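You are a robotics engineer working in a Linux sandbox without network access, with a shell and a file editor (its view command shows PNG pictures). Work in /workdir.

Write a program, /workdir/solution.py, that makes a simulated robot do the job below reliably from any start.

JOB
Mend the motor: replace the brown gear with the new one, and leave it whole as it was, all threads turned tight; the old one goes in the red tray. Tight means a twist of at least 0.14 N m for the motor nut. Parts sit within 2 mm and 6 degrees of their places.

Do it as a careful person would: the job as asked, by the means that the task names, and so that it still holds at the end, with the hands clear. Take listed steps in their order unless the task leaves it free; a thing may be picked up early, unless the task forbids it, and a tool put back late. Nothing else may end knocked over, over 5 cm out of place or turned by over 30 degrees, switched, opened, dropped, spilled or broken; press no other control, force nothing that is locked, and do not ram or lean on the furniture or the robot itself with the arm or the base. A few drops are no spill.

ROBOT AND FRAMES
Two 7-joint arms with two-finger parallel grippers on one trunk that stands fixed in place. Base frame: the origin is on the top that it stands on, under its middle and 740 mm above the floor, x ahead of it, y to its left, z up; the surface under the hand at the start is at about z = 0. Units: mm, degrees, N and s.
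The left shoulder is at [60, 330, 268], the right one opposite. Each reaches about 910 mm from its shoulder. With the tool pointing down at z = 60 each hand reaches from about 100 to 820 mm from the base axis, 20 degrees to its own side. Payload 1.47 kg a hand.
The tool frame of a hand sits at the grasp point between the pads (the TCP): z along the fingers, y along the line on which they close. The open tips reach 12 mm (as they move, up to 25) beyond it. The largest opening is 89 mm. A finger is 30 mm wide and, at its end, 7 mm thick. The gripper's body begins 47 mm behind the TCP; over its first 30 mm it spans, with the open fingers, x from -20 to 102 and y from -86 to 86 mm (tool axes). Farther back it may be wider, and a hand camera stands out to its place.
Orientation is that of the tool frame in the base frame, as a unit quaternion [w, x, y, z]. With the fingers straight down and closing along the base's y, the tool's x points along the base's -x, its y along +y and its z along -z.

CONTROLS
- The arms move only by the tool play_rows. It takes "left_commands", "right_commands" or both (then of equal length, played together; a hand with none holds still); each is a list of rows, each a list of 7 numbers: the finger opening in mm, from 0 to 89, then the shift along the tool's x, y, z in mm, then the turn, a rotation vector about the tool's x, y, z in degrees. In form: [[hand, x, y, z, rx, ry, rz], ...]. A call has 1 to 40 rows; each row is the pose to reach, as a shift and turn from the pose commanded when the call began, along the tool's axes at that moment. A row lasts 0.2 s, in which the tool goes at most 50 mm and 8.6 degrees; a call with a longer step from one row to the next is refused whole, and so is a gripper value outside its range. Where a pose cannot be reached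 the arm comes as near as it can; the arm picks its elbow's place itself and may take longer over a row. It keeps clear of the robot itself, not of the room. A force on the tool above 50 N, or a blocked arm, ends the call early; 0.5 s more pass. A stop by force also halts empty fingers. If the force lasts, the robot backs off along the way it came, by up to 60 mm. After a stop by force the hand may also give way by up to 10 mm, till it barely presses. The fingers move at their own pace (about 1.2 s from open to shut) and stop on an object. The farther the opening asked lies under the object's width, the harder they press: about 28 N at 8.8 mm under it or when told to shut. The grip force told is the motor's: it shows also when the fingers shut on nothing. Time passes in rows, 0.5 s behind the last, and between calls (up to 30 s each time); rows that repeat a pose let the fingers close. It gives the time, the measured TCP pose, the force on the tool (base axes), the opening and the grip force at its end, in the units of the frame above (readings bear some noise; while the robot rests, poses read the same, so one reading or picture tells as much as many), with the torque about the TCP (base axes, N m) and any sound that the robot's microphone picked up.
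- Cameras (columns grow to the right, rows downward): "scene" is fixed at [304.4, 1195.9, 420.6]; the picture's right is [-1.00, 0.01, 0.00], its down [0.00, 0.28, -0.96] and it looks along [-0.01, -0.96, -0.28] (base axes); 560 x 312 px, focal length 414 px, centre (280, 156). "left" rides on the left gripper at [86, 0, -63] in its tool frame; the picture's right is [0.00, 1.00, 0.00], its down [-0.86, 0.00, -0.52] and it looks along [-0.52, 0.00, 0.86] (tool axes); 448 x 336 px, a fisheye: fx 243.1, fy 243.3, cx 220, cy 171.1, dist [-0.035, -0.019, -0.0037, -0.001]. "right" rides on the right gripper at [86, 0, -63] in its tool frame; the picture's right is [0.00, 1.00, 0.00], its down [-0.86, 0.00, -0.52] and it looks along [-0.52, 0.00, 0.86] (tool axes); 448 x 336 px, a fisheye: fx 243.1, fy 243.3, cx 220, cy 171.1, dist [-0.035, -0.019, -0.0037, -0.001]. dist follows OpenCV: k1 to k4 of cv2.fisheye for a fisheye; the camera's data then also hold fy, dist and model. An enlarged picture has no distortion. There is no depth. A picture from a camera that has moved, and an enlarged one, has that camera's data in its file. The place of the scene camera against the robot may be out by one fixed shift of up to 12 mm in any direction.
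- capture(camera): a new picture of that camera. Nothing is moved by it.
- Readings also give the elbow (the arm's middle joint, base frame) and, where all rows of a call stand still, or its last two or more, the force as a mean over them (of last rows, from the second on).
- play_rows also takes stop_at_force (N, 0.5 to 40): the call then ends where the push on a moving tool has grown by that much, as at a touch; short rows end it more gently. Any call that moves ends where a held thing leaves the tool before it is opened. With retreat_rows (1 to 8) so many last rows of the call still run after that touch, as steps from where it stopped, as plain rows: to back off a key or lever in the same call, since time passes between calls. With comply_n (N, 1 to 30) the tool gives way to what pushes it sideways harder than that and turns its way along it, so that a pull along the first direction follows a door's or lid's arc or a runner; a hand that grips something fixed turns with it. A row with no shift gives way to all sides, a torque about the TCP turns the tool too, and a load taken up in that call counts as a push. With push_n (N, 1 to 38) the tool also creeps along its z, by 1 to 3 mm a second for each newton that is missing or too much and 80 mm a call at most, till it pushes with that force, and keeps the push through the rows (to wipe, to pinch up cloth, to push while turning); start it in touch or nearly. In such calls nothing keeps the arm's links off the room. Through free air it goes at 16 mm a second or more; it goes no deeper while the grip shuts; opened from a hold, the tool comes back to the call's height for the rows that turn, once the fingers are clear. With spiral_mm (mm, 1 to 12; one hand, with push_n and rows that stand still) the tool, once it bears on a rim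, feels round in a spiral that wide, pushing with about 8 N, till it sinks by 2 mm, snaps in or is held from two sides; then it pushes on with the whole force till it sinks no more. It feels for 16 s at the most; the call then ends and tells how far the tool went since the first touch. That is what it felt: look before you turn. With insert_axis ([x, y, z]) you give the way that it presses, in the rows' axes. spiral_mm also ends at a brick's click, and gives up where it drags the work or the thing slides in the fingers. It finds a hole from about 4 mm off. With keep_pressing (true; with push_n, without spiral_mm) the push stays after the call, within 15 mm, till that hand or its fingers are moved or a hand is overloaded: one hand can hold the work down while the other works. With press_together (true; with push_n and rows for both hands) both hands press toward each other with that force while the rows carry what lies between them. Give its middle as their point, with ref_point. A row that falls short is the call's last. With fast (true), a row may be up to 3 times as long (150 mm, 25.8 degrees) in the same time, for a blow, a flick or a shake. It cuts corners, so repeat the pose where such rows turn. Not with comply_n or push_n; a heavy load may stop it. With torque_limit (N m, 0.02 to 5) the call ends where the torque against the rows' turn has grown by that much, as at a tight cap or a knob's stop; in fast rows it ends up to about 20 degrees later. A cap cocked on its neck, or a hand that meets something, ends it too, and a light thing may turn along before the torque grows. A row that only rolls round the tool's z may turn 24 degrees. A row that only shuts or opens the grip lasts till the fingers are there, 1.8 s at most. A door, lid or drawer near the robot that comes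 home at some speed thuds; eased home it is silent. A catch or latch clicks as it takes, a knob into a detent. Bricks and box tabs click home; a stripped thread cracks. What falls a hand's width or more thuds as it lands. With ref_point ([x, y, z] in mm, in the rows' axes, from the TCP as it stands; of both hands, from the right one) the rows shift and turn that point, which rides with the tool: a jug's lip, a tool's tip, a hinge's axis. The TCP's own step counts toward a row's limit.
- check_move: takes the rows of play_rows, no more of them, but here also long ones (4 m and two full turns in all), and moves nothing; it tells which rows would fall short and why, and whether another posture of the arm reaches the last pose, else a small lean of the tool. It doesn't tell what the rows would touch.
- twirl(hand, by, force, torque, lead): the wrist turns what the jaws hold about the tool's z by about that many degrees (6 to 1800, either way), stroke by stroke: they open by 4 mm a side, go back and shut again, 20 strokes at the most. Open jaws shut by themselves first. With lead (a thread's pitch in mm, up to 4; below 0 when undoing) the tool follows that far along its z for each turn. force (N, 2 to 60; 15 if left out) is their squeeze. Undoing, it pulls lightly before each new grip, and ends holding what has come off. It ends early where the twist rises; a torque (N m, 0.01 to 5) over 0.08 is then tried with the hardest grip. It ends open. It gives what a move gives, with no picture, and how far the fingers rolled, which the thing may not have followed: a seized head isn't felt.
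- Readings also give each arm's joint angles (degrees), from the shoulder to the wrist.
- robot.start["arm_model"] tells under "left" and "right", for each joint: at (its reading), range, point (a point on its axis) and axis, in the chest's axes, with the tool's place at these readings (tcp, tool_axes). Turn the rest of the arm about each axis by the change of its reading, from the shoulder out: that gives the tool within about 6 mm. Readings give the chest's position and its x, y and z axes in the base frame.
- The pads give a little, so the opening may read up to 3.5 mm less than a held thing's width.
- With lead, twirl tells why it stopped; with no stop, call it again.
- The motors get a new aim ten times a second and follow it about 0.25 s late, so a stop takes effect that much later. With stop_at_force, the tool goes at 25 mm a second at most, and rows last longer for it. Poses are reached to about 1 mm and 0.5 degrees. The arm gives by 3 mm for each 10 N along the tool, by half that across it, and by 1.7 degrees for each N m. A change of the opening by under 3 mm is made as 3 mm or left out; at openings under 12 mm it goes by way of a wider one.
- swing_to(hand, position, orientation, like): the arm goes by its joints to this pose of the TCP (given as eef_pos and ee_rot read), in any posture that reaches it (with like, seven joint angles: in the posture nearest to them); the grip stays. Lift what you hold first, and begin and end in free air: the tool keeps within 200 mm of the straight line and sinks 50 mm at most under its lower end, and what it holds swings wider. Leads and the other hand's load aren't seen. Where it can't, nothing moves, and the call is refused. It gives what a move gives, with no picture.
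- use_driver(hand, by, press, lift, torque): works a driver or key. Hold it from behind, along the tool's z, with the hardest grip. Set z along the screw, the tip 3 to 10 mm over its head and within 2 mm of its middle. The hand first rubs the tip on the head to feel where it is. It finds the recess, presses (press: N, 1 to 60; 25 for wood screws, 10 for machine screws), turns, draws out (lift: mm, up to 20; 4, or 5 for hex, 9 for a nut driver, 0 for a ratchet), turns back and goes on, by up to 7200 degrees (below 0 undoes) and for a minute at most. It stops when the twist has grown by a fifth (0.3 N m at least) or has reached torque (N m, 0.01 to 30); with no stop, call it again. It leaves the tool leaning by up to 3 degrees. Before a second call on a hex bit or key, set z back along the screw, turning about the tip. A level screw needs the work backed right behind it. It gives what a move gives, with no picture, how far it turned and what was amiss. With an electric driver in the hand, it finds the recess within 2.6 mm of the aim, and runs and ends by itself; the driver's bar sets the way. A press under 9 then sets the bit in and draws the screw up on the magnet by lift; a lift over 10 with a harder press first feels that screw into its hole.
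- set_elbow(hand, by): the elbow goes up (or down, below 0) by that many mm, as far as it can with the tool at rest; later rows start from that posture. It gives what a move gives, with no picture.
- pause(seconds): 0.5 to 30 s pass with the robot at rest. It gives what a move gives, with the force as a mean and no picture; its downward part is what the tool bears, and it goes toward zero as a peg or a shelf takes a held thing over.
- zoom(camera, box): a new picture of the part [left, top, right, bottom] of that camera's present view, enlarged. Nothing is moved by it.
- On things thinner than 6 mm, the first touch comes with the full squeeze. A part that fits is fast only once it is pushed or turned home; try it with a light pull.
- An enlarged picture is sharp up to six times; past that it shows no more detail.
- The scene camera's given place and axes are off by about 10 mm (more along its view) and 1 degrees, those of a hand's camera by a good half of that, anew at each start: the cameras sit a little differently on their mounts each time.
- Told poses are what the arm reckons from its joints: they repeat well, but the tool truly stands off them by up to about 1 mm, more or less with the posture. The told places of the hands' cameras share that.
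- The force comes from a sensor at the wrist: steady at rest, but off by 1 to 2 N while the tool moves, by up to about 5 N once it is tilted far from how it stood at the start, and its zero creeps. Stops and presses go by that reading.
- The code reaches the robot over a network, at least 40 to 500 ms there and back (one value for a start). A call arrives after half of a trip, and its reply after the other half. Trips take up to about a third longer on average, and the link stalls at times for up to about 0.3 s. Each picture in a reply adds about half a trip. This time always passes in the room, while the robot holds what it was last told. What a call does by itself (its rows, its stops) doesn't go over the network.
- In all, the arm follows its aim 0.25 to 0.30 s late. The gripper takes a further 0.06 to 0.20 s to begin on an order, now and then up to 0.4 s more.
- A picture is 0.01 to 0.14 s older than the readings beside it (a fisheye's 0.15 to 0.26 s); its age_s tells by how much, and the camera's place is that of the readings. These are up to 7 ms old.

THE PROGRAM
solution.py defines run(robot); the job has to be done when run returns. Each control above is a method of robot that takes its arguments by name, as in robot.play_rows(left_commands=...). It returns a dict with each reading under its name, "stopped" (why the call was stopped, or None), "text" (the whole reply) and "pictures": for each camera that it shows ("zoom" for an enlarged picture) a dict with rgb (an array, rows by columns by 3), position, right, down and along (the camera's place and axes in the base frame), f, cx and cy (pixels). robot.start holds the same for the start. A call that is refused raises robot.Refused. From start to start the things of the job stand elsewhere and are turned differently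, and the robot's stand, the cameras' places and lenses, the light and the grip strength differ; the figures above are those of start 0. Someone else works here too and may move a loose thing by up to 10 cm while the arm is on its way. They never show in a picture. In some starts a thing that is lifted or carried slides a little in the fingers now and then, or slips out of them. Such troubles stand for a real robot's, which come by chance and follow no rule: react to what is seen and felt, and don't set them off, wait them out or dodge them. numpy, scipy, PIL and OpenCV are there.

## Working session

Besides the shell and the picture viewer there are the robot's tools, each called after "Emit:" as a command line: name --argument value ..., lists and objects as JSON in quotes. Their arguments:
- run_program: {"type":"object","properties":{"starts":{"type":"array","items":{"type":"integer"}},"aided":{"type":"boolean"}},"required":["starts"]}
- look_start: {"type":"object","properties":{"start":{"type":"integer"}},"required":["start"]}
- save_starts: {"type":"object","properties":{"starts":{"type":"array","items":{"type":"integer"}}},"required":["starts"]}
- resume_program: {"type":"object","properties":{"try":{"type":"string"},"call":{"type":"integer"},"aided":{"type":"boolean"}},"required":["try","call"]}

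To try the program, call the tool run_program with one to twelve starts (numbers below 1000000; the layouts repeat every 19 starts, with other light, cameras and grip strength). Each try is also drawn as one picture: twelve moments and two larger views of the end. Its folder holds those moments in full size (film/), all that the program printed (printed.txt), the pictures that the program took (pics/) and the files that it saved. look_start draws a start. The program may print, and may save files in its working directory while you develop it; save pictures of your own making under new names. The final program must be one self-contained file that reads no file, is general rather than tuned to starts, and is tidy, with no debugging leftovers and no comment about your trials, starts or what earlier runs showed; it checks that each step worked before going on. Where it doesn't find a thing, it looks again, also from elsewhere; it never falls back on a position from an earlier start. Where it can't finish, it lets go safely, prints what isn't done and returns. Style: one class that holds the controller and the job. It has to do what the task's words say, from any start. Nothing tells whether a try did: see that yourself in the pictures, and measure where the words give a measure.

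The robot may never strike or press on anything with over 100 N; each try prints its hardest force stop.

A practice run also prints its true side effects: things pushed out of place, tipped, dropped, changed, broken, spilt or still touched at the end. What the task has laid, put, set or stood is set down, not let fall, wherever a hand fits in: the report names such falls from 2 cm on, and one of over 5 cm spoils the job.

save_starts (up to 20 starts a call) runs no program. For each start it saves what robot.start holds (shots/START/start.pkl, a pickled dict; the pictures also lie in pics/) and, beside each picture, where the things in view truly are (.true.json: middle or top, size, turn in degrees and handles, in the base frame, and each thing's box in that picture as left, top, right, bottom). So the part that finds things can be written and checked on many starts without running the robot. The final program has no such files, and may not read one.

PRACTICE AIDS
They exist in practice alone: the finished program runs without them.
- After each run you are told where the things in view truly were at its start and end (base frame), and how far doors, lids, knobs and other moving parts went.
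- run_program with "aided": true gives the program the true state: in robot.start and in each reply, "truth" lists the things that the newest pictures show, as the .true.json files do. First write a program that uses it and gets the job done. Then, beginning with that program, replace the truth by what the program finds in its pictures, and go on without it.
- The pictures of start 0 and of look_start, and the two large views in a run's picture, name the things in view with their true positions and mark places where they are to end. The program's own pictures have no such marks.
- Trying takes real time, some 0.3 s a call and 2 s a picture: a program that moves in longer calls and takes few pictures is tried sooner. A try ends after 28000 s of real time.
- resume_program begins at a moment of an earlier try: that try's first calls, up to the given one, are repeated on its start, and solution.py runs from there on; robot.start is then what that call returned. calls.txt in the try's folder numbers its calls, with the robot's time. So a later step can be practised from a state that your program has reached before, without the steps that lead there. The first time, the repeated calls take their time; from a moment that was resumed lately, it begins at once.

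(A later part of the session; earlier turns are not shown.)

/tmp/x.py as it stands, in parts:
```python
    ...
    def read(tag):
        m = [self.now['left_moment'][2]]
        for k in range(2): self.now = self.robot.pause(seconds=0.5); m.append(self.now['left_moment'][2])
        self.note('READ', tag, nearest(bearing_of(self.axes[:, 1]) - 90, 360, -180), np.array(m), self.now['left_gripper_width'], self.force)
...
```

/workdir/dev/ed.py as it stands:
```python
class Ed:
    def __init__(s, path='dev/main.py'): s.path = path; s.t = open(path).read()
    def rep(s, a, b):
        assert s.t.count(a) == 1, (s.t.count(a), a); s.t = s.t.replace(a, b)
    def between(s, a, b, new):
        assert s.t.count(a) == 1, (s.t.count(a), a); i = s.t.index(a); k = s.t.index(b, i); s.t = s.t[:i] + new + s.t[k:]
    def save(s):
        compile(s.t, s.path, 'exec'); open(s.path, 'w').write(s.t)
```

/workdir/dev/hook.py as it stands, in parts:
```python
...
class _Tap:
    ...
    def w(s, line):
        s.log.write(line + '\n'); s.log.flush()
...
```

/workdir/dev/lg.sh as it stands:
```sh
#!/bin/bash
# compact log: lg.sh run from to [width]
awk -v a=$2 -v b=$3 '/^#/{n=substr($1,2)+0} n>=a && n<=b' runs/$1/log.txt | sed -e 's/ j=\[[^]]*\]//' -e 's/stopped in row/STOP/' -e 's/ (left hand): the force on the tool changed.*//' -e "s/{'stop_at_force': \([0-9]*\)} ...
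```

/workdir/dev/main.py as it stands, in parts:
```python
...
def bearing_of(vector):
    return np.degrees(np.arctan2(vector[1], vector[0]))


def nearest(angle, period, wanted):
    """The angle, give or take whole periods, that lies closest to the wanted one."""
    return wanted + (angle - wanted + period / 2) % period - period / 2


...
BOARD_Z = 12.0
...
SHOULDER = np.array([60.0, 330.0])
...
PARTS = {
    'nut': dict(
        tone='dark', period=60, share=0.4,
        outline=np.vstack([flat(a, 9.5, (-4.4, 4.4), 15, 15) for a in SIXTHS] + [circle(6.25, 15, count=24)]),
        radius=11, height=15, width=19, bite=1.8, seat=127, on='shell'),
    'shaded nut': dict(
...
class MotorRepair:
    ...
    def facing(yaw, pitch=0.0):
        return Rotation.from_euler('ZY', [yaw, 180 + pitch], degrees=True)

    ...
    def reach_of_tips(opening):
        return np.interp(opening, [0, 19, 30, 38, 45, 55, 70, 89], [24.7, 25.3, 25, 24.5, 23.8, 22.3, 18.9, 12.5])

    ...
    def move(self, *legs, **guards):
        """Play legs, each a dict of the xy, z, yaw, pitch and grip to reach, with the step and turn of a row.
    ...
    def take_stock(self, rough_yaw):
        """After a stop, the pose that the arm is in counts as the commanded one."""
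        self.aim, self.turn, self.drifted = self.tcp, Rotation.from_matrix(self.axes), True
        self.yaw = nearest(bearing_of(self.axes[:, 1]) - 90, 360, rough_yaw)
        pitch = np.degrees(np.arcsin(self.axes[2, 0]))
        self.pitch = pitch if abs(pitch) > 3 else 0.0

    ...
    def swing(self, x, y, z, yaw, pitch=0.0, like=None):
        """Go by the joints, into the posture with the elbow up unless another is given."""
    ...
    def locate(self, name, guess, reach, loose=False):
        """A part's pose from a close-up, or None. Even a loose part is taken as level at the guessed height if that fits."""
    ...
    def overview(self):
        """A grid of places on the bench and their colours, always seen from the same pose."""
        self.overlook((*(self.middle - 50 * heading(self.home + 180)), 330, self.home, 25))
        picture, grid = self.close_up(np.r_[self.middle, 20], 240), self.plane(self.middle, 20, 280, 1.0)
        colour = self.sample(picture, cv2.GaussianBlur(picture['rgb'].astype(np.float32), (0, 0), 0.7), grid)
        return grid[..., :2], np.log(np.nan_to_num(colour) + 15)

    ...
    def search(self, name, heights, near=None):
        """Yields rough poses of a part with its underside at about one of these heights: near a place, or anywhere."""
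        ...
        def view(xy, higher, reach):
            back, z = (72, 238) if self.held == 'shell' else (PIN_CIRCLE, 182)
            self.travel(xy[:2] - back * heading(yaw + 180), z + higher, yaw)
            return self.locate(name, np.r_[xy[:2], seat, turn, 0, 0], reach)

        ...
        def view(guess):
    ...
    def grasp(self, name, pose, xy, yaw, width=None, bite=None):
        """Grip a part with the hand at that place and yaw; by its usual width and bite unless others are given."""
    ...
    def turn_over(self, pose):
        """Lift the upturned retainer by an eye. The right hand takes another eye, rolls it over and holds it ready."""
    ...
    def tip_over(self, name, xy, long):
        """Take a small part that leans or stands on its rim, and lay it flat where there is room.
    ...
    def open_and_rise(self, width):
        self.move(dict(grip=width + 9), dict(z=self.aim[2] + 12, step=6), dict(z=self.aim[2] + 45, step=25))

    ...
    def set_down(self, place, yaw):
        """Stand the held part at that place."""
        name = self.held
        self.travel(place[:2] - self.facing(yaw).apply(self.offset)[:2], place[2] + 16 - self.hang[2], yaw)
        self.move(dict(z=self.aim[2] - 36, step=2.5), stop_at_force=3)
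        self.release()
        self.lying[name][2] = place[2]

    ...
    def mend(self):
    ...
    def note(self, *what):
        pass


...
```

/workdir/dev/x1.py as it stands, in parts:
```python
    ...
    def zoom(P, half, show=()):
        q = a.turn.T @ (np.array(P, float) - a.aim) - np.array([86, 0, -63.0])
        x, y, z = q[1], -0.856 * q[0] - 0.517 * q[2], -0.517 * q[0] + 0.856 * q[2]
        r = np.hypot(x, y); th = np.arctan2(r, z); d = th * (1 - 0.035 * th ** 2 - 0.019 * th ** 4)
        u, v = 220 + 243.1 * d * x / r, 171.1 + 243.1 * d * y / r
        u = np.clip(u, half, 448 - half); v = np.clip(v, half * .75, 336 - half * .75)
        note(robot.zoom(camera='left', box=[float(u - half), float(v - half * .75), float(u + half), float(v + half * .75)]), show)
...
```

View /tmp/m.png

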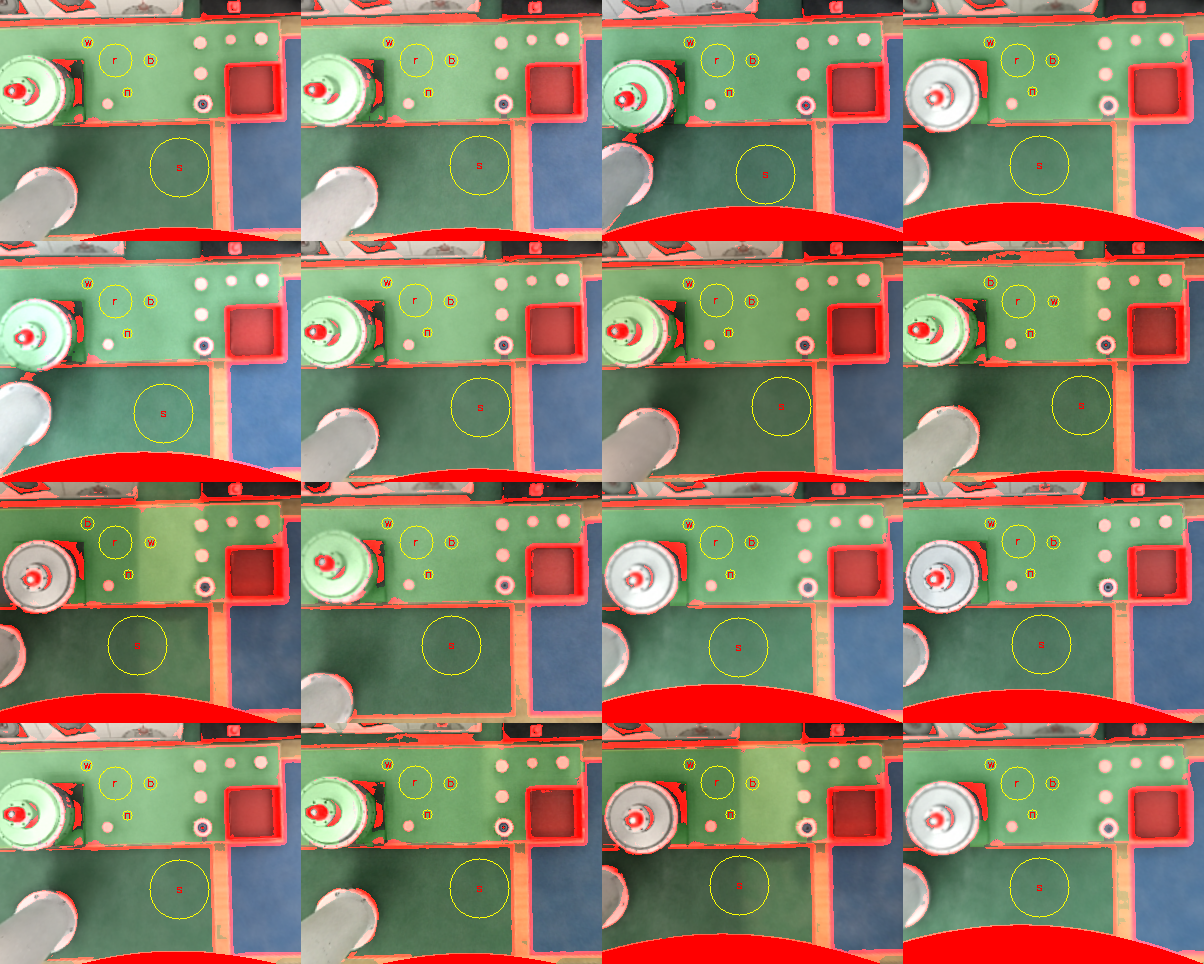

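```bash
cd /workdir && cat > /tmp/e2.py <<'E'
import sys; sys.path.insert(0, 'dev')
from ed import Ed
e = Ed()
e.rep("        cost = along + np.abs(aside - 60) + 5 * np.maximum(290 - np.linalg.norm(xy - SHOULDER, axis=2), 0) * ~bare\n",
      "        cramped = np.where(bare, 120 - along, 290 - np.linalg.norm(xy - SHOULDER, axis=2))\n"
      "        cost = along + 1.5 * np.abs(aside - 65) + 5 * np.maximum(cramped, 0)\n")
# places at which grips went wrong
e.rep("        self.built_yaw = {}  ", "        self.misses = []            # places at which the part of the present step was misjudged\n        self.built_yaw = {}  ")
e.rep('''            if part['radius'] < 30 and np.hypot(*pose[4:]) > 15:
                self.tip_over(name, pose[:2], bearing_of(pose[4:]))
                return None
            return pose
''', '''            doubted = sum(np.linalg.norm(pose[:2] - at[:2]) < 10 for at in self.misses) > 1
            if part['radius'] < 30 and (doubted or np.hypot(*pose[4:]) > 15):
                self.tip_over(name, pose[:2], bearing_of(pose[4:]))
                return None
            return None if doubted else pose
''')
e.rep('''                yield view(np.r_[xy, BOARD_Z, self.lying[name][3], 0, 0])
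                if name != 'shell':
                    self.tip_over(name, xy, long)
            yield from map(view, self.search(name, heights))
''', '''                yield view(np.r_[xy, BOARD_Z, self.lying[name][3], 0, 0])
                yield from map(view, self.search(name, heights, xy, 35))
                if name != 'shell':
                    self.tip_over(name, xy, long)
            yield from map(view, self.search(name, heights))
            self.misses = []
''')
e.rep("    def search(self, name, heights, near=None):", "    def search(self, name, heights, near=None, reach=135):")
e.rep("part['height']], 140)\n", "part['height']], max(reach + 5, 80))\n")
e.rep("np.r_[patch, z, yaw, 0, 0], 135)", "np.r_[patch, z, yaw, 0, 0], reach)")
e.rep('''            self.blocked.append(yaw)
            self.open_and_rise(width)
''', '''            self.blocked.append(yaw)
            self.misses.append(pose)
            self.open_and_rise(width)
''')
e.between("        pose = self.locate(self.held, np.r_[self.tcp + self.hang", "    # ------------------------------------------------------------------ handling", '''        part = PARTS[self.held]
        pose = self.locate(self.held, np.r_[self.tcp + self.hang, self.yaw + self.twist, 0, 0], 9, loose=True)
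        if pose is not None:
            seen = self.facing(self.yaw).inv().apply(pose[:3] - self.tcp)
            self.note('offset', seen, self.offset, pose[3] - self.yaw - self.twist)
            if np.linalg.norm(seen - self.offset) < 1.6:
                seen[0] = (seen[0] + self.offset[0]) / 2
            if abs(seen[1]) < 3 and abs(seen[2] - self.offset[2]) < 10:
                self.offset, self.twist = seen, pose[3] - self.yaw
                bite = seen[2] - self.reach_of_tips(part['width'])
                if np.hypot(*pose[4:]) < 3.5 and abs(seen[0]) < 6 and bite < (part['bite'] + part['height']) / 2:
                    return
        self.misses.append(self.spots[self.held])
        raise RuntimeError(f'the {self.held} has shifted in the fingers')

''')
e.rep("            self.move(dict(pitch=45), {})\n            self.move(dict(z=BOARD_Z + 15, step=3), stop_at_force=3)\n",
      "            if not self.move(dict(pitch=45, turn=4), {}, stop_at_force=10):\n                self.blocked.append(yaw)\n"
      "            self.move(dict(z=BOARD_Z + 15, step=3), stop_at_force=3)\n")
e.rep("        self.lying[name] = np.r_[place, 0, 0, 0]\n", "        self.lying[name], self.misses = np.r_[place, 0, 0, 0], []\n")
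e.rep("            if stopped and 'stop_at_force' in guards and np.linalg.norm((self.aim - self.tcp)[:2]) < 2.5:\n",
      "            if stopped and 'stop_at_force' in guards and np.linalg.norm((self.aim - self.tcp)[:2]) < 2.5 and not nod:\n")
e.rep("                    self.overviews[1:] = [self.overview()]\n", "                    self.overviews[1:], self.misses = [self.overview()], []\n")
e.rep("+ 30 * sum(abs(nearest(yaw - met", "+ 60 * sum(abs(nearest(yaw - met")
e.save()
E
python3 /tmp/e2.py && python3 dev/t6.py /tmp/m.png $(ls runs | grep -E '^02[789]' | head -8) && cat dev/reg2.py && grep -h "offset" runs/02[789]*/log.txt | awk '{print $0}' | sed 's/[][]/ /g' | awk '{dy=$3; dz=$4-$7; if (dy>1||dy<-1||dz>1.5||dz<-1.5) print}' | head -20
```

```text
027_start1 {'s': (257, -153), 'r': (125, 66), 'b': (195, 64), 'w': (175, 18), 'n': (243, 64)} (278, np.float64(0.0))
027_start11 {'s': (255, -150), 'r': (127, 65), 'b': (197, 65), 'w': (245, 65), 'n': (179, 21)} (278, np.float64(0.0))
027_start12 {'s': (225, -167), 'r': (127, 64), 'b': (197, 64), 'w': (245, 64), 'n': (179, 20)} (289, np.float64(0.0))
027_start6 {'s': (172, -149), 'r': (126, 66), 'b': (196, 64), 'w': (176, 18), 'n': (244, 64)} (290, np.float64(0.0))
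028_start0 {'s': (225, -164), 'r': (127, 65), 'b': (197, 65), 'w': (245, 65), 'n': (179, 21)} (290, np.float64(0.0))
028_start1 {'s': (257, -152), 'r': (125, 65), 'b': (195, 65), 'w': (177, 19), 'n': (243, 65)} (278, np.float64(0.0))
028_start2 {'s': (258, -150), 'r': (126, 65), 'b': (196, 65), 'w': (178, 19), 'n': (244, 65)} (280, np.float64(0.0))
028_start3 {'s': (255, -147), 'r': (125, 66), 'b': (195, 64), 'w': (175, 18), 'n': (243, 64)} (278, np.float64(0.0))
"""statistics of level and loose fits over logged close-ups: python3 dev/reg2.py run..."""
import sys; sys.path.insert(0, 'dev')
from ov import *
from collections import defaultdict
from multiprocessing import Pool
def one(run):
    out = []
    j, log = job(run)
    inhand = {int(c) for c in re.findall(r'#(\d+) zoom[^\n]*\n(?:    fit[^\n]*\n|    brown[^\n]*\n)*    offset', log)}
    done = set()
    for call, name, loose, share, pose, guess in fits(run):
        if loose or call in done or share < 0.3: continue
        done.add(call)
        name = {'gear': 'new gear'}.get(name, name)
        if name not in PARTS: continue
        p = pic(run, call)
        a, sa = j.fit(p, name, pose, 3, False); b, sb = j.fit(p, name, pose, 3, True)
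        out.append((name + (' hand' if call in inhand else ' motor' if pose[2] > 40 else ' board'), sa, sb, b[2] - a[2], np.hypot(*b[4:]), np.linalg.norm((a - pose)[:2])))
    return out
if __name__ == '__main__':
    rows = defaultdict(list)
    for out in Pool(8).map(one, sys.argv[1:]):
        for k, *v in out: rows[k].append(v)
    for k in sorted(rows):
        v = np.array(rows[k])
        print(f'{k:16s} n={len(v):3d} level {v[:,0].mean():.2f} min {v[:,0].min():.2f} | loose {v[:,1].mean():.2f} min {v[:,1].min():.2f} | dz {np.median(v[:,2]):5.2f} sd {v[:,2].std():.2f} | tilt {np.median(v[:,3]):.2f} max {v[:,3].max():.1f} | moved {np.median(v[:,4]):.2f} max {v[:,4].max():.2f}')
    offset   0.32  0.18 23.89   -0.46 -0.   25.8   0.0
    offset  -2.06  0.77 28.33    0.09  0.   25.7   0.0
    offset   0.97  0.41 30.07    0.51 -0.   32.7   0.68
    offset   1.55 -0.6  87.95    0.5  0.  85.8  1.0
    offset  14.73  5.53 22.59    0.09 -0.   26.6   6.43
```

```bash
cd /workdir && cat > /tmp/e3.py <<'E'
import sys; sys.path.insert(0, 'dev')
from ed import Ed
e = Ed()
e.rep("1.5 * np.abs(aside - 65)", "1.5 * np.abs(aside - 72)")
e.rep("batch, before, start = poses[first:first + 40], self.yaw, self.aim", "batch, start, yaw, pitch = poses[first:first + 40], self.aim, self.yaw, self.pitch")
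e.rep("            if stopped and 'stop_at_force' in guards and np.linalg.norm((self.aim - self.tcp)[:2]) < 2.5 and not nod:\n",
      "            plumb = (yaw, pitch) == (self.yaw, self.pitch) and np.linalg.norm((self.aim - self.tcp)[:2]) < 2.5\n"
      "            if stopped and 'stop_at_force' in guards and plumb:\n")
e.rep("self.take_stock((before + self.yaw) / 2)", "self.take_stock((yaw + self.yaw) / 2)")
e.save()
E
python3 /tmp/e3.py && python3 - <<'E'
import re, glob, numpy as np
rows=[]
for f in sorted(glob.glob('/workdir/runs/02[789]*/log.txt')):
    log=open(f).read()
    for call, rest in re.findall(r'#(\d+) zoom[^\n]*\n((?:    [^\n]*\n)*)', log):
        fits=re.findall(r'fit ([a-z ]*nut) loose=(\d) share=(\S+) \[([^\]]*)\]', rest)
        if len(fits)>=2:
            lev=max(float(s) for n,l,s,p in fits if l=='0'); lo=[(float(s),p) for n,l,s,p in fits if l=='1']
            z=float(fits[0][3].split()[2])
            rows.append((lev, lo[0][0] if lo else None, 'hand' if 'offset' in rest else 'motor' if z>100 else 'board', f.split('/')[-2], call, lo[0][1] if lo else ''))
rows.sort(key=lambda r:r[0])
for r in rows[:34]: print(r)
print(len(rows))
E
```

```text
(0.0, 0.0, 'board', '028_start0', '48', '338.13 343.98  12.   -43.66   0.     0.  ')
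(0.0, 0.0, 'board', '028_start1', '49', '344.3  276.01  12.   -70.58   0.     0.  ')
(0.0, 0.0, 'board', '028_start1', '64', '339.5  258.01  12.   -43.58   0.     0.  ')
(0.0, 0.0, 'board', '028_start1', '79', '337.1  258.01  12.   -46.58   0.     0.  ')
(0.0, 0.0, 'board', '028_start1', '94', '337.1  258.01  12.   -46.58   0.     0.  ')
(0.0, 0.0, 'board', '028_start1', '109', '337.7  258.01  12.   -43.58   0.     0.  ')
(0.0, 0.0, 'board', '028_start1', '124', '341.9  259.81  12.   -43.58   0.     0.  ')
(0.0, 0.0, 'board', '028_start2', '47', '338.82 254.26  12.   -67.61   0.     0.  ')
(0.0, 0.0, 'board', '028_start3', '47', '341.51 274.23  12.   -70.85   0.     0.  ')
(0.0, 0.0, 'board', '028_start7', '47', '372.71 382.22  12.   -25.61   0.     0.  ')
(0.0, 0.0, 'board', '028_start7', '301', '371.45 357.63  12.   -48.61   0.     0.  ')
(0.0, 0.0, 'board', '029_start3', '48', '340.01 257.35  12.   -64.91   0.     0.  ')
(0.0, 0.0, 'board', '029_start6', '49', '380.4  365.6   12.   -49.99   0.     0.  ')
(0.0, 0.0, 'board', '029_start8', '340', '342.18 241.72  12.   -18.91   0.     0.  ')
(0.0, 0.0, 'board', '029_start9', '361', '332.98 235.26  12.   -62.92   0.     0.  ')
(0.06, 0.04, 'board', '027_start11', '237', '470.66 344.45  12.54 -67.1   -2.97  -0.27')
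(0.06, 0.08, 'board', '029_start9', '379', '402.06 377.39  23.32 -69.9  -12.89   5.17')
(0.17, 0.17, 'board', '027_start1', '52', '297.26 233.72  11.95 -14.14  -1.3   -1.32')
(0.17, 0.19, 'board', '029_start9', '391', '423.01 378.65   7.63 -89.44   9.18  -0.43')
(0.22, 0.32, 'board', '029_start9', '402', '416.41 281.92  -3.23  13.04  -8.1   12.13')
(0.27, 0.41, 'board', '029_start9', '373', '397.36 383.6   23.29 -74.89 -11.46   5.39')
(0.28, 0.55, 'board', '027_start1', '64', '305.25 327.26  26.28  -4.48 -16.05  10.93')
(0.29, 0.35, 'board', '029_start9', '414', '420.43 289.94  13.36 -15.01 -17.74  -1.42')
(0.34, 0.41, 'hand', '029_start9', '354', '228.16 176.79 159.31 -18.18  -4.06 -10.86')
(0.36, 0.75, 'board', '029_start8', '347', ' 398.25  289.48   11.9  -159.99    0.28   -0.23')
(0.42, 0.5, 'board', '028_start3', '59', '305.53 239.81  14.68 -84.58   0.28   0.35')
(0.43, 0.85, 'board', '029_start6', '58', ' 511.79  458.86   11.82 -119.57    0.27   -0.18')
(0.44, 0.99, 'board', '028_start7', '54', ' 452.16  425.42   12.53 -105.91    0.08    0.13')
(0.49, 0.65, 'hand', '027_start12', '254', '223.6  235.67 155.48  -7.95   0.28  -0.16')
(0.53, 0.74, 'hand', '027_start11', '250', ' 217.5   165.74  156.15 -144.91   -0.25    0.03')
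(0.58, 0.99, 'board', '028_start0', '55', ' 467.39  416.16   11.65 -164.83    0.14   -0.22')
(0.62, 0.62, 'board', '029_start8', '333', '465.01 334.31  11.03 -44.04   0.38  -0.36')
(0.65, 0.65, 'board', '028_start7', '309', ' 410.79  382.7    11.51 -131.92    0.22   -0.05')
(0.65, 0.65, 'board', '029_start8', '48', '465.28 334.46  11.18 -44.16   0.35  -0.27')
85
```

```bash
cd /workdir && python3 - <<'E'
import sys; sys.path.insert(0, 'dev')
from ed import Ed
e = Ed()
e.rep("tone='dark', period=60, share=0.4,", "tone='dark', period=60, share=0.45,")
e.save()
E
cat > dev/flip.py <<'E'


# ---- development only: lay the retainer down upside down, to practise turning it over
def run(robot):
    tap = _Tap(robot); job = MotorRepair(tap)
    plain = job.attempt
    def attempt(step, *names):
        ok = plain(step, *names)
        if ok and step.__name__ == 'take_off' and names == ('retainer',):
            pose = job.lying['retainer'].copy(); pose[2] += 3.5
            release, at = job.release, {}
            def noted(): at.update(aim=job.aim.copy(), yaw=job.yaw); release()
            job.release = noted
            try: job.turn_over(pose)
            except RuntimeError as e: tap.w(f'    FLIP {e}')
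            job.release = release
            job.grasp('retainer', job.lying['retainer'], at['aim'], at['yaw'], width=16, bite=-3)
            job.move(dict(z=300)); job.swing(*job.spots['retainer'][:2], 250, job.home)
            job.set_down(job.spots['retainer'] + [0, 0, 11], job.home + int(robot.start['left_eef_pos'][0] * 10) % 90 - 45)
            tap.w('    FLIPPED')
            ok = plain(step, *names)
        return ok
    job.attempt = attempt
    try:
        job.mend()
    except Exception as e:
        tap.w(traceback.format_exc()[-900:]); print('FAILED', repr(e), tap.n)
E
cat dev/main.py dev/hook.py dev/flip.py > solution.py
```

```text
(no output)
```

Emit:
run_program --starts '[1,4]' --aided true

```text
start 1: the program ran to its end; ended at 386 s after 177 calls; force stops 0; side effects: none; picture: runs/030_start1/film.png
truly, at the start (base frame, mm): gear middle [416.0, 426.0, 26.0], turned -135.0 degrees; motor shell middle [227.0, 190.0, 83.0], turned -135.0 degrees; red axle washer middle [227.0, 190.0, 124.0], turned -135.0 degrees; motor nut middle [227.0, 190.0, 134.0], turned -135.0 degrees; red tray top [504.0, 479.0, 16.0], turned -135.0 degrees; hub motor leaflet middle [441.0, 59.0, 133.0], turned -134.0 degrees; red tray middle [504.0, 479.0, 24.0], turned -135.0 degrees; motor core middle [227.0, 190.0, 74.0], turned -135.0 degrees; motor parts board middle [373.0, 291.0, 10.0], turned -135.0 degrees
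truly, at the end (base frame, mm): gear middle [416.0, 426.0, 26.0], turned -135.0 degrees; gear middle [220.0, 164.0, 81.0], turned -136.0 degrees; gear middle [253.0, 197.0, 81.0], turned -134.0 degrees; blue gear retainer middle [303.0, 114.0, 19.0], turned -48.0 degrees; axle bearing middle [413.0, 281.0, 16.0], turned -135.0 degrees; motor shell middle [294.0, 481.0, 39.0], turned -134.0 degrees; red axle washer middle [445.0, 316.0, 15.0], turned -134.0 degrees; motor nut middle [328.0, 289.0, 20.0], turned 17.0 degrees; brown gear middle [208.0, 208.0, 81.0], turned -135.0 degrees; red tray top [504.0, 479.0, 16.0], turned -135.0 degrees; hub motor leaflet middle [441.0, 59.0, 133.0], turned -134.0 degrees; motor core middle [227.0, 190.0, 74.0], turned -135.0 degrees
Setback: the retainer had to be turned over
Setback: it found no way there; nothing moved
Setback: it found no way there; nothing moved
Setback: it found no way there; nothing moved
Setback: it found no way there; nothing moved
Setback: it found no way there; nothing moved
Setback: it found no way there; nothing moved
Setback: it found no way there; nothing moved
Setback: it found no way there; nothing moved
Setback: it found no way there; nothing moved
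Not done: take off retainer, find brown gear, take off brown gear, put on new gear, put on retainer, put on bearing, put on shell, put on washer, put on nut

start 4: the program ran to its end; ended at 303 s after 117 calls; force stops 0; side effects: none; picture: runs/030_start4/film.png
truly, at the start (base frame, mm): gear middle [451.0, 532.0, 26.0], turned -135.0 degrees; motor shell middle [262.0, 296.0, 83.0], turned -135.0 degrees; red axle washer middle [262.0, 296.0, 124.0], turned -135.0 degrees; motor nut middle [262.0, 296.0, 134.0], turned -135.0 degrees; red tray top [539.0, 585.0, 16.0], turned -135.0 degrees; hub motor leaflet middle [412.0, 98.0, 133.0], turned -135.0 degrees; motor parts board middle [409.0, 398.0, 10.0], turned -135.0 degrees; red tray middle [539.0, 585.0, 24.0], turned -135.0 degrees; motor core middle [262.0, 296.0, 74.0], turned -135.0 degrees
truly, at the end (base frame, mm): gear middle [451.0, 532.0, 26.0], turned -135.0 degrees; gear middle [255.0, 270.0, 81.0], turned -135.0 degrees; gear middle [288.0, 304.0, 81.0], turned -134.0 degrees; blue gear retainer middle [397.0, 341.0, 19.0], turned -135.0 degrees; axle bearing middle [448.0, 384.0, 16.0], turned -135.0 degrees; motor shell middle [275.0, 524.0, 39.0], turned -134.0 degrees; red axle washer middle [483.0, 421.0, 15.0], turned -134.0 degrees; motor nut middle [404.0, 403.0, 20.0], turned 16.0 degrees; brown gear middle [244.0, 315.0, 81.0], turned -135.0 degrees; red tray top [539.0, 585.0, 16.0], turned -135.0 degrees; motor parts board middle [409.0, 398.0, 10.0], turned -135.0 degrees; motor core middle [262.0, 296.0, 74.0], turned -135.0 degrees; hub motor leaflet middle [412.0, 98.0, 133.0], turned -135.0 degrees; red tray middle [539.0, 585.0, 24.0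], turned -135.0 degrees; red plug middle [700.0, 338.0, 6.0], turned 45.0 degrees; red plug middle [730.0, 368.0, 6.0], turned 45.0 degrees
FAILED KeyError('aim') 117
```

```bash
cd /workdir && grep -n "FLIP\|SETBACK" runs/030_start1/log.txt | head -5; dev/lg.sh 030_start1 108 180 230; echo; dev/lg.sh 030_start4 106 120 230
```

```text
150:    FLIP the retainer had to be turned over
161:    FLIPPED
182:    SETBACK the retainer had to be turned over
187:    SETBACK it found no way there; nothing moved
192:    SETBACK it found no way there; nothing moved
#108 t=260.6 play p=[363.9, 230.2, 60.9] y=-111.3 F=[0.4, 0.3, 0.1] Mz=0.0 w=20.5 
#109 t=263.2 play sf3 p=[363.6, 230.1, 45.0] y=-111.3 F=[0.5, 0.0, 0.6] Mz=-0.01 w=20.5 STOP 9
#110 t=265.2 play p=[363.3, 230.0, 90.6] y=-111.2 F=[0.4, 0.2, 0.1] Mz=0.0 w=29.4 
#111 t=267.5 play p=[363.3, 229.8, 176.7] y=-111.2 F=[0.5, 0.2, 0.1] Mz=-0.01 w=29.4 
#112 zoom blue gear retainer [359.0, 235.0, 19.0] y-134.0 t0
 fit retainer loose=0 share=0.79 [ 362.88 230.24 12. -104.14 0. 0. ] [-0.7 0.18 0. 0.68 0. 0. ]
 fit retainer loose=1 share=0.81 [ 362.91 230.36 12.24 -104.23 0.61 0.1 ] [-0.67 0.31 0.24 0.59 0.61 0.1 ]
#113 t=273.3 play p=[388.3, 237.5, 176.8] y=15.9 F=[0.4, 0.2, 0.2] Mz=-0.01 w=29.4 
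#114 t=279.7 play sf5 p=[388.3, 237.8, 37.4] y=15.9 F=[0.2, 0.2, 0.3] Mz=-0.01 w=29.4 
#115 t=281.5 play p=[388.3, 237.8, 37.5] y=15.9 F=[0.3, 0.3, 0.3] Mz=-0.01 w=15.7 
#116 t=283.7 play p=[389.0, 237.9, 239.8] y=15.9 F=[0.3, 0.1, -0.3] Mz=0.0 w=15.7 
#117 t=285.4 swin {'position': [322.79826899389644, 143.5428032508157, 450.5]} p=[322.9, 142.9, 450.7] y=30.0 F=[0.4, 0.3, 0.2] Mz=0.0 w=15.7 
#118 t=288.8 swin {'position': [300.0, 18.0, 430.0]} p=[323.3, 143.2, 450.4] y=30.1 F=[0.4, 0.1, -0.1] Mz=0.0 w=15.7 R[300.1, 17.8, 430.3]19.8[-0.1, 0.0, 0.4] 
#119 t=290.9 play p=[323.3, 143.2, 450.4] y=30.1 F=[0.3, 0.2, 0.0] Mz=-0.01 w=15.7 R[300.7, 78.5, 429.9]19.8[-0.3, 0.0, 0.1] 
#120 t=293.3 play p=[323.5, 142.9, 452.3] y=30.1 F=[0.9, 0.0, 1.2] Mz=0.0 w=0.0 R[300.8, 79.1, 429.1]3.2[-0.5, 0.0, 0.2] STOP 1 (left hand): the held thing left the tool; the commanded pose is now the measured one
#121 t=295.7 play p=[323.3, 143.0, 496.8] y=30.1 F=[0.3, 0.1, 0.0] Mz=-0.01 w=28.8 
#122 t=299.3 play p=[323.4, 143.0, 496.6] y=30.1 F=[0.3, 0.2, 0.1] Mz=-0.01 w=28.8 R[300.0, 79.3, 428.5]3.2[-0.3, 0.0, 0.3] 
 FLIP the retainer had to be turned over
#123 t=300.7 play p=[323.4, 143.0, 496.6] y=30.1 F=[0.4, 0.1, 0.0] Mz=-0.01 w=28.8 
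#124 t=303.4 play sf5 p=[323.6, 142.6, 452.0] y=30.1 F=[0.3, 0.0, 0.1] Mz=-0.01 w=28.8 
#125 t=305.0 play p=[323.3, 143.2, 451.8] y=30.0 F=[-0.9, 2.3, 0.3] Mz=-0.02 w=16.0 
#126 t=306.4 play p=[323.5, 142.7, 451.7] y=30.1 F=[0.2, 0.1, 0.1] Mz=0.0 w=16.0 R[299.6, 79.6, 428.5]19.8[-0.2, -0.1, 0.1] 
#127 t=309.1 play p=[323.4, 142.8, 451.7] y=30.1 F=[0.1, 0.1, 0.2] Mz=0.0 w=16.0 R[298.4, -220.2, 429.8]19.8[-0.1, 0.0, 0.2] 
#128 t=310.7 play p=[323.5, 142.9, 300.9] y=30.1 F=[0.1, 0.3, 0.1] Mz=-0.01 w=16.0 
#129 t=315.0 swin {'position': [363.8746629920184, 230.0572115062655, 250.0]} p=[363.8, 230.3, 249.4] y=-133.7 F=[0.1, 0.2, 0.3] Mz=-0.01 w=16.0 
#130 t=317.9 play p=[353.9, 205.1, 62.2] y=-111.6 F=[0.3, 0.3, 0.2] Mz=0.0 w=16.0 
#131 t=320.4 play sf3 p=[354.3, 205.3, 45.7] y=-111.8 F=[0.2, 0.1, 0.2] Mz=-0.01 w=16.0 STOP 9
#132 t=322.7 play p=[353.8, 205.0, 91.7] y=-111.8 F=[0.4, 0.3, 0.0] Mz=-0.01 w=28.8 
 FLIPPED
#133 t=324.3 play p=[353.9, 205.5, 240.2] y=-111.6 F=[0.3, 0.3, -0.1] Mz=-0.01 w=28.8 
#134 t=325.8 swin {'position': [329.64614048983253, 298.5291637737258, 330.0]} p=[329.4, 298.7, 329.8] y=-133.8 F=[0.1, 0.8, -0.5] Mz=-0.03 w=28.8 
#135 t=327.8 play p=[329.7, 298.7, 330.0] y=-133.7 F=[0.4, 0.5, -0.1] Mz=-0.01 w=88.3 
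#136 zoom blue gear retainer [362.0, 225.0, 19.0] y157.0 t180
#137 t=330.6 play p=[364.2, 230.4, 176.8] y=-117.8 F=[0.4, 0.1, 0.1] Mz=-0.01 w=30.1 
#138 zoom 
 fit retainer loose=0 share=0.65 [364.27 230.55 23. 127.14 0. 0. ] [ 0.11 0.35 0. -1.27 0. 0. ]
 fit retainer loose=1 share=0.67 [364.36 230.88 23.9 127.28 0.75 -0.66] [ 0.21 0.68 0.9 -1.13 0.75 -0.66]
#139 zoom 
 upturned [-0.01 -0.01 -0. 0.01 0.06 0.16 0.25 0.26 0.28 0.29 0.3 0.3 ]
#140 t=334.2 play p=[347.3, 251.5, 176.5] y=127.1 F=[0.3, 0.2, 0.1] Mz=0.0 w=27.2 
#141 t=340.4 play sf5 p=[347.6, 252.0, 45.2] y=127.1 F=[0.2, 0.0, 0.2] Mz=0.0 w=27.2 
#142 t=342.1 play p=[347.6, 252.0, 45.3] y=127.1 F=[0.2, 0.3, 0.1] Mz=0.01 w=15.7 
#143 t=344.3 play p=[347.6, 252.4, 240.4] y=127.1 F=[0.4, 0.5, -0.4] Mz=0.0 w=15.7 
#144 t=346.8 swin {'position': [323.35518557992197, 143.869021740068, 450.8]} p=[323.2, 143.5, 450.7] y=29.8 F=[0.2, 0.4, 0.1] Mz=0.0 w=15.7 
#145 t=351.6 swin {'position': [300.0, 18.0, 430.0]} p=[323.4, 143.8, 450.6] y=30.0 F=[0.3, 0.3, 0.0] Mz=0.0 w=15.7 R[299.9, 18.4, 429.9]19.8[-0.1, 0.1, 0.3] 
#146 t=353.6 play p=[323.3, 143.8, 450.6] y=30.0 F=[0.2, 0.3, 0.1] Mz=0.0 w=15.7 R[300.8, 78.0, 430.4]19.8[-0.2, 0.1, 0.1] 
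#147 t=355.2 play p=[323.4, 143.8, 450.6] y=30.0 F=[0.4, 0.1, 0.2] Mz=0.01 w=15.7 R[300.7, 78.1, 430.1]3.2[-0.3, 0.1, 0.1] 
#148 t=357.5 play p=[322.9, 144.1, 495.9] y=30.0 F=[0.1, 0.3, 0.1] Mz=-0.01 w=29.1 
#149 t=360.1 play p=[322.8, 144.2, 495.4] y=30.0 F=[0.3, 0.3, 0.1] Mz=-0.01 w=29.1 R[300.3, 78.4, 430.7]0.0[0.0, 0.2, 0.2] heard: thud | STOP 10 (right hand): the held thing left the tool; the commanded pose is now the measured on
 SETBACK the retainer had to be turned over
#150 t=363.9 play p=[299.2, 130.3, 517.3] y=-96.2 F=[0.4, 0.3, 0.0] Mz=0.0 w=29.1 
#151 zoom blue gear retainer [303.0, 114.0, 19.0] y-48.0 t180
 fit retainer loose=0 share=0.02 [ 311.02 134.13 428.5 -127.56 0. 0. ] [ 11.02 4.13 0. -37.56 0. 0. ]
 fit retainer loose=1 share=0.02 [ 311.82 134.59 428. -127.11 -19.64 -10.95] [ 11.82 4.59 -0.5 -37.11 -19.64 -10.95]
 SETBACK it found no way there; nothing moved
#152 t=366.5 play p=[299.4, 130.3, 517.3] y=-96.2 F=[0.3, 0.2, 0.0] Mz=0.0 w=29.1 
#153 zoom 
 fit retainer loose=0 share=0.02 [ 311.02 134.1 428.5 -127.55 0. 0. ] [ 11.02 4.1 0. -37.55 0. 0. ]
 fit retainer loose=1 share=0.02 [ 311.85 133.95 429.31 -129.32 3.4 -2.25] [ 11.85 3.95 0.81 -39.32 3.4 -2.25]
 SETBACK it found no way there; nothing moved
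#154 t=368.9 play p=[299.4, 130.3, 517.3] y=-96.2 F=[0.5, 0.3, 0.1] Mz=0.0 w=29.1 
#155 zoom 
 fit retainer loose=0 share=0.04 [ 306.27 135.32 428.5 -113.66 0. 0. ] [ 6.27 5.32 0. -23.66 0. 0. ]
 fit retainer loose=1 share=0.04 [ 306.64 127.4 421.05 -116.46 10.18 5.23] [ 6.64 -2.6 -7.45 -26.46 10.18 5.23]
 SETBACK it found no way there; nothing moved
#156 t=371.5 play p=[299.4, 130.3, 517.3] y=-96.2 F=[0.3, 0.3, -0.2] Mz=0.0 w=29.1 
#157 zoom 
 fit retainer loose=0 share=0.04 [ 308.87 134.05 428.5 -121.15 0. 0. ] [ 8.87 4.05 0. -31.15 0. 0. ]
 fit retainer loose=1 share=0.04 [ 310.36 137.47 432.4 -125.02 -3.69 2.7 ] [ 10.36 7.47 3.9 -35.02 -3.69 2.7 ]
 SETBACK it found no way there; nothing moved
#158 t=374.0 play p=[299.4, 130.3, 517.3] y=-96.2 F=[0.5, 0.2, 0.2] Mz=0.0 w=29.1 
#159 zoom 
 fit retainer loose=0 share=0.02 [ 309.3 134.07 428.5 -123.28 0. 0. ] [ 9.3 4.07 0. -33.28 0. 0. ]
 fit retainer loose=1 share=0.03 [ 310.74 134.2 426.87 -126.03 -12.82 -3.57] [ 10.74 4.2 -1.63 -36.03 -12.82 -3.57]
 SETBACK it found no way there; nothing moved
#160 t=376.4 play p=[299.4, 130.3, 517.3] y=-96.2 F=[0.3, 0.2, 0.1] Mz=0.0 w=29.1 
#161 zoom 
 fit retainer loose=0 share=0.02 [ 308.14 134.09 428.5 -120.05 0. 0. ] [ 8.14 4.09 0. -30.05 0. 0. ]
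 fit retainer loose=1 share=0.03 [ 311.39 140.26 435.76 -127.71 -10.36 0.12] [ 11.39 10.26 7.26 -37.71 -10.36 0.12]
 SETBACK it found no way there; nothing moved
#162 t=378.9 play p=[299.4, 130.3, 517.3] y=-96.2 F=[0.6, 0.3, 0.1] Mz=0.0 w=29.1 
#163 zoom 
 fit retainer loose=0 share=0.03 [ 308.93 134.04 428.5 -121.37 0. 0. ] [ 8.93 4.04 0. -31.37 0. 0. ]
 fit retainer loose=1 share=0.02 [ 312.07 138.09 432.1 -130.02 -12.94 3.37] [ 12.07 8.09 3.6 -40.02 -12.94 3.37]
 SETBACK it found no way there; nothing moved
#164 t=381.3 play p=[299.4, 130.3, 517.3] y=-96.2 F=[0.4, 0.5, 0.1] Mz=0.0 w=29.1 
#165 zoom 
 fit retainer loose=0 share=0.04 [ 306.23 135.19 428.5 -113.64 0. 0. ] [ 6.23 5.19 0. -23.64 0. 0. ]
 fit retainer loose=1 share=0.04 [ 306.87 122.46 413.72 -117.4 4.92 -4.7 ] [ 6.87 -7.54 -14.78 -27.4 4.92 -4.7 ]
 SETBACK it found no way there; nothing moved
#166 t=383.8 play p=[299.4, 130.3, 517.3] y=-96.2 F=[0.5, 0.4, 0.0] Mz=0.0 w=29.1 
#167 zoom 
 fit retainer loose=0 share=0.02 [ 308.21 134.11 428.5 -120.25 0. 0. ] [ 8.21 4.11 0. -30.25 0. 0. ]
 fit retainer loose=1 share=0.02 [ 309.43 133.95 428.84 -121.09 -8.82 -15.46] [ 9.43 3.95 0.34 -31.09 -8.82 -15.46]
 SETBACK it found no way there; nothing moved
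#168 t=385.9 play p=[299.4, 130.3, 517.3] y=-96.2 F=[0.4, 0.4, 0.0] Mz=0.0 w=29.1 

#106 t=272.1 play sf5 p=[262.9, 296.8, 119.6] y=-111.6 F=[-0.6, 0.2, 0.2] Mz=0.02 w=32.5 
#107 t=273.9 play p=[262.8, 296.8, 119.8] y=-111.6 F=[-0.3, 0.2, 0.2] Mz=0.02 w=20.3 
#108 t=277.1 play sf14 p=[262.4, 297.0, 173.9] y=-111.6 F=[-0.3, 0.1, -0.3] Mz=0.01 w=20.3 
#109 t=280.9 play p=[399.7, 334.4, 60.5] y=-111.6 F=[-0.4, 0.1, -0.3] Mz=0.02 w=20.3 
#110 t=283.5 play sf3 p=[400.2, 334.7, 44.6] y=-111.6 F=[-0.1, 0.2, 0.1] Mz=0.02 w=20.3 STOP 8
#111 t=285.9 play p=[400.4, 334.3, 90.5] y=-111.6 F=[0.0, 0.2, -0.3] Mz=0.02 w=29.6 
#112 t=288.3 play p=[400.2, 334.0, 177.2] y=-111.6 F=[-0.3, 0.1, -0.3] Mz=0.02 w=29.6 
#113 zoom blue gear retainer [395.0, 339.0, 19.0] y-135.0 t0
 fit retainer loose=0 share=0.83 [ 399.94 334.05 12. -105.03 0. 0. ] [-0.19 -0.48 0. 0.15 0. 0. ]
 fit retainer loose=1 share=0.82 [ 400.03 334.28 12.53 -105.06 0.58 -0.18] [-0.1 -0.24 0.53 0.11 0.58 -0.18]
#114 t=291.8 play p=[380.9, 353.0, 177.4] y=134.8 F=[-0.3, 0.0, -0.3] Mz=0.02 w=29.6 
#115 t=298.4 play sf5 p=[380.4, 353.1, 38.2] y=135.0 F=[-0.1, 0.3, -0.2] Mz=0.02 w=29.6 
#116 t=300.5 play p=[381.3, 352.8, 39.8] y=134.9 F=[-0.1, 0.1, 0.0] Mz=0.02 w=0.0 STOP 1 (left hand): the held thing left the tool; the commanded pose is now the measured one
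#117 t=302.6 play p=[380.7, 352.8, 85.0] y=134.9 F=[-0.2, 0.4, -0.7] Mz=0.02 w=24.7 
 FLIP the retainer could not be gripped
Traceback (most recent call last):
 File "solution.py", line 1166, in run
 job.mend()
 ~~~~~~~~^^
 File "solution.py", line 1086, in mend
 while steps and self.attempt(*steps[0]):
 ~~~~~~~~~~~~^^^^^^^^^^^
 File "solution.py", line 1158, in attempt
 job.grasp('retainer', job.lying['retainer'], at['aim'], at['yaw'], width=16, bite=-3)
 ~~^^^^^^^
KeyError: 'aim'
```

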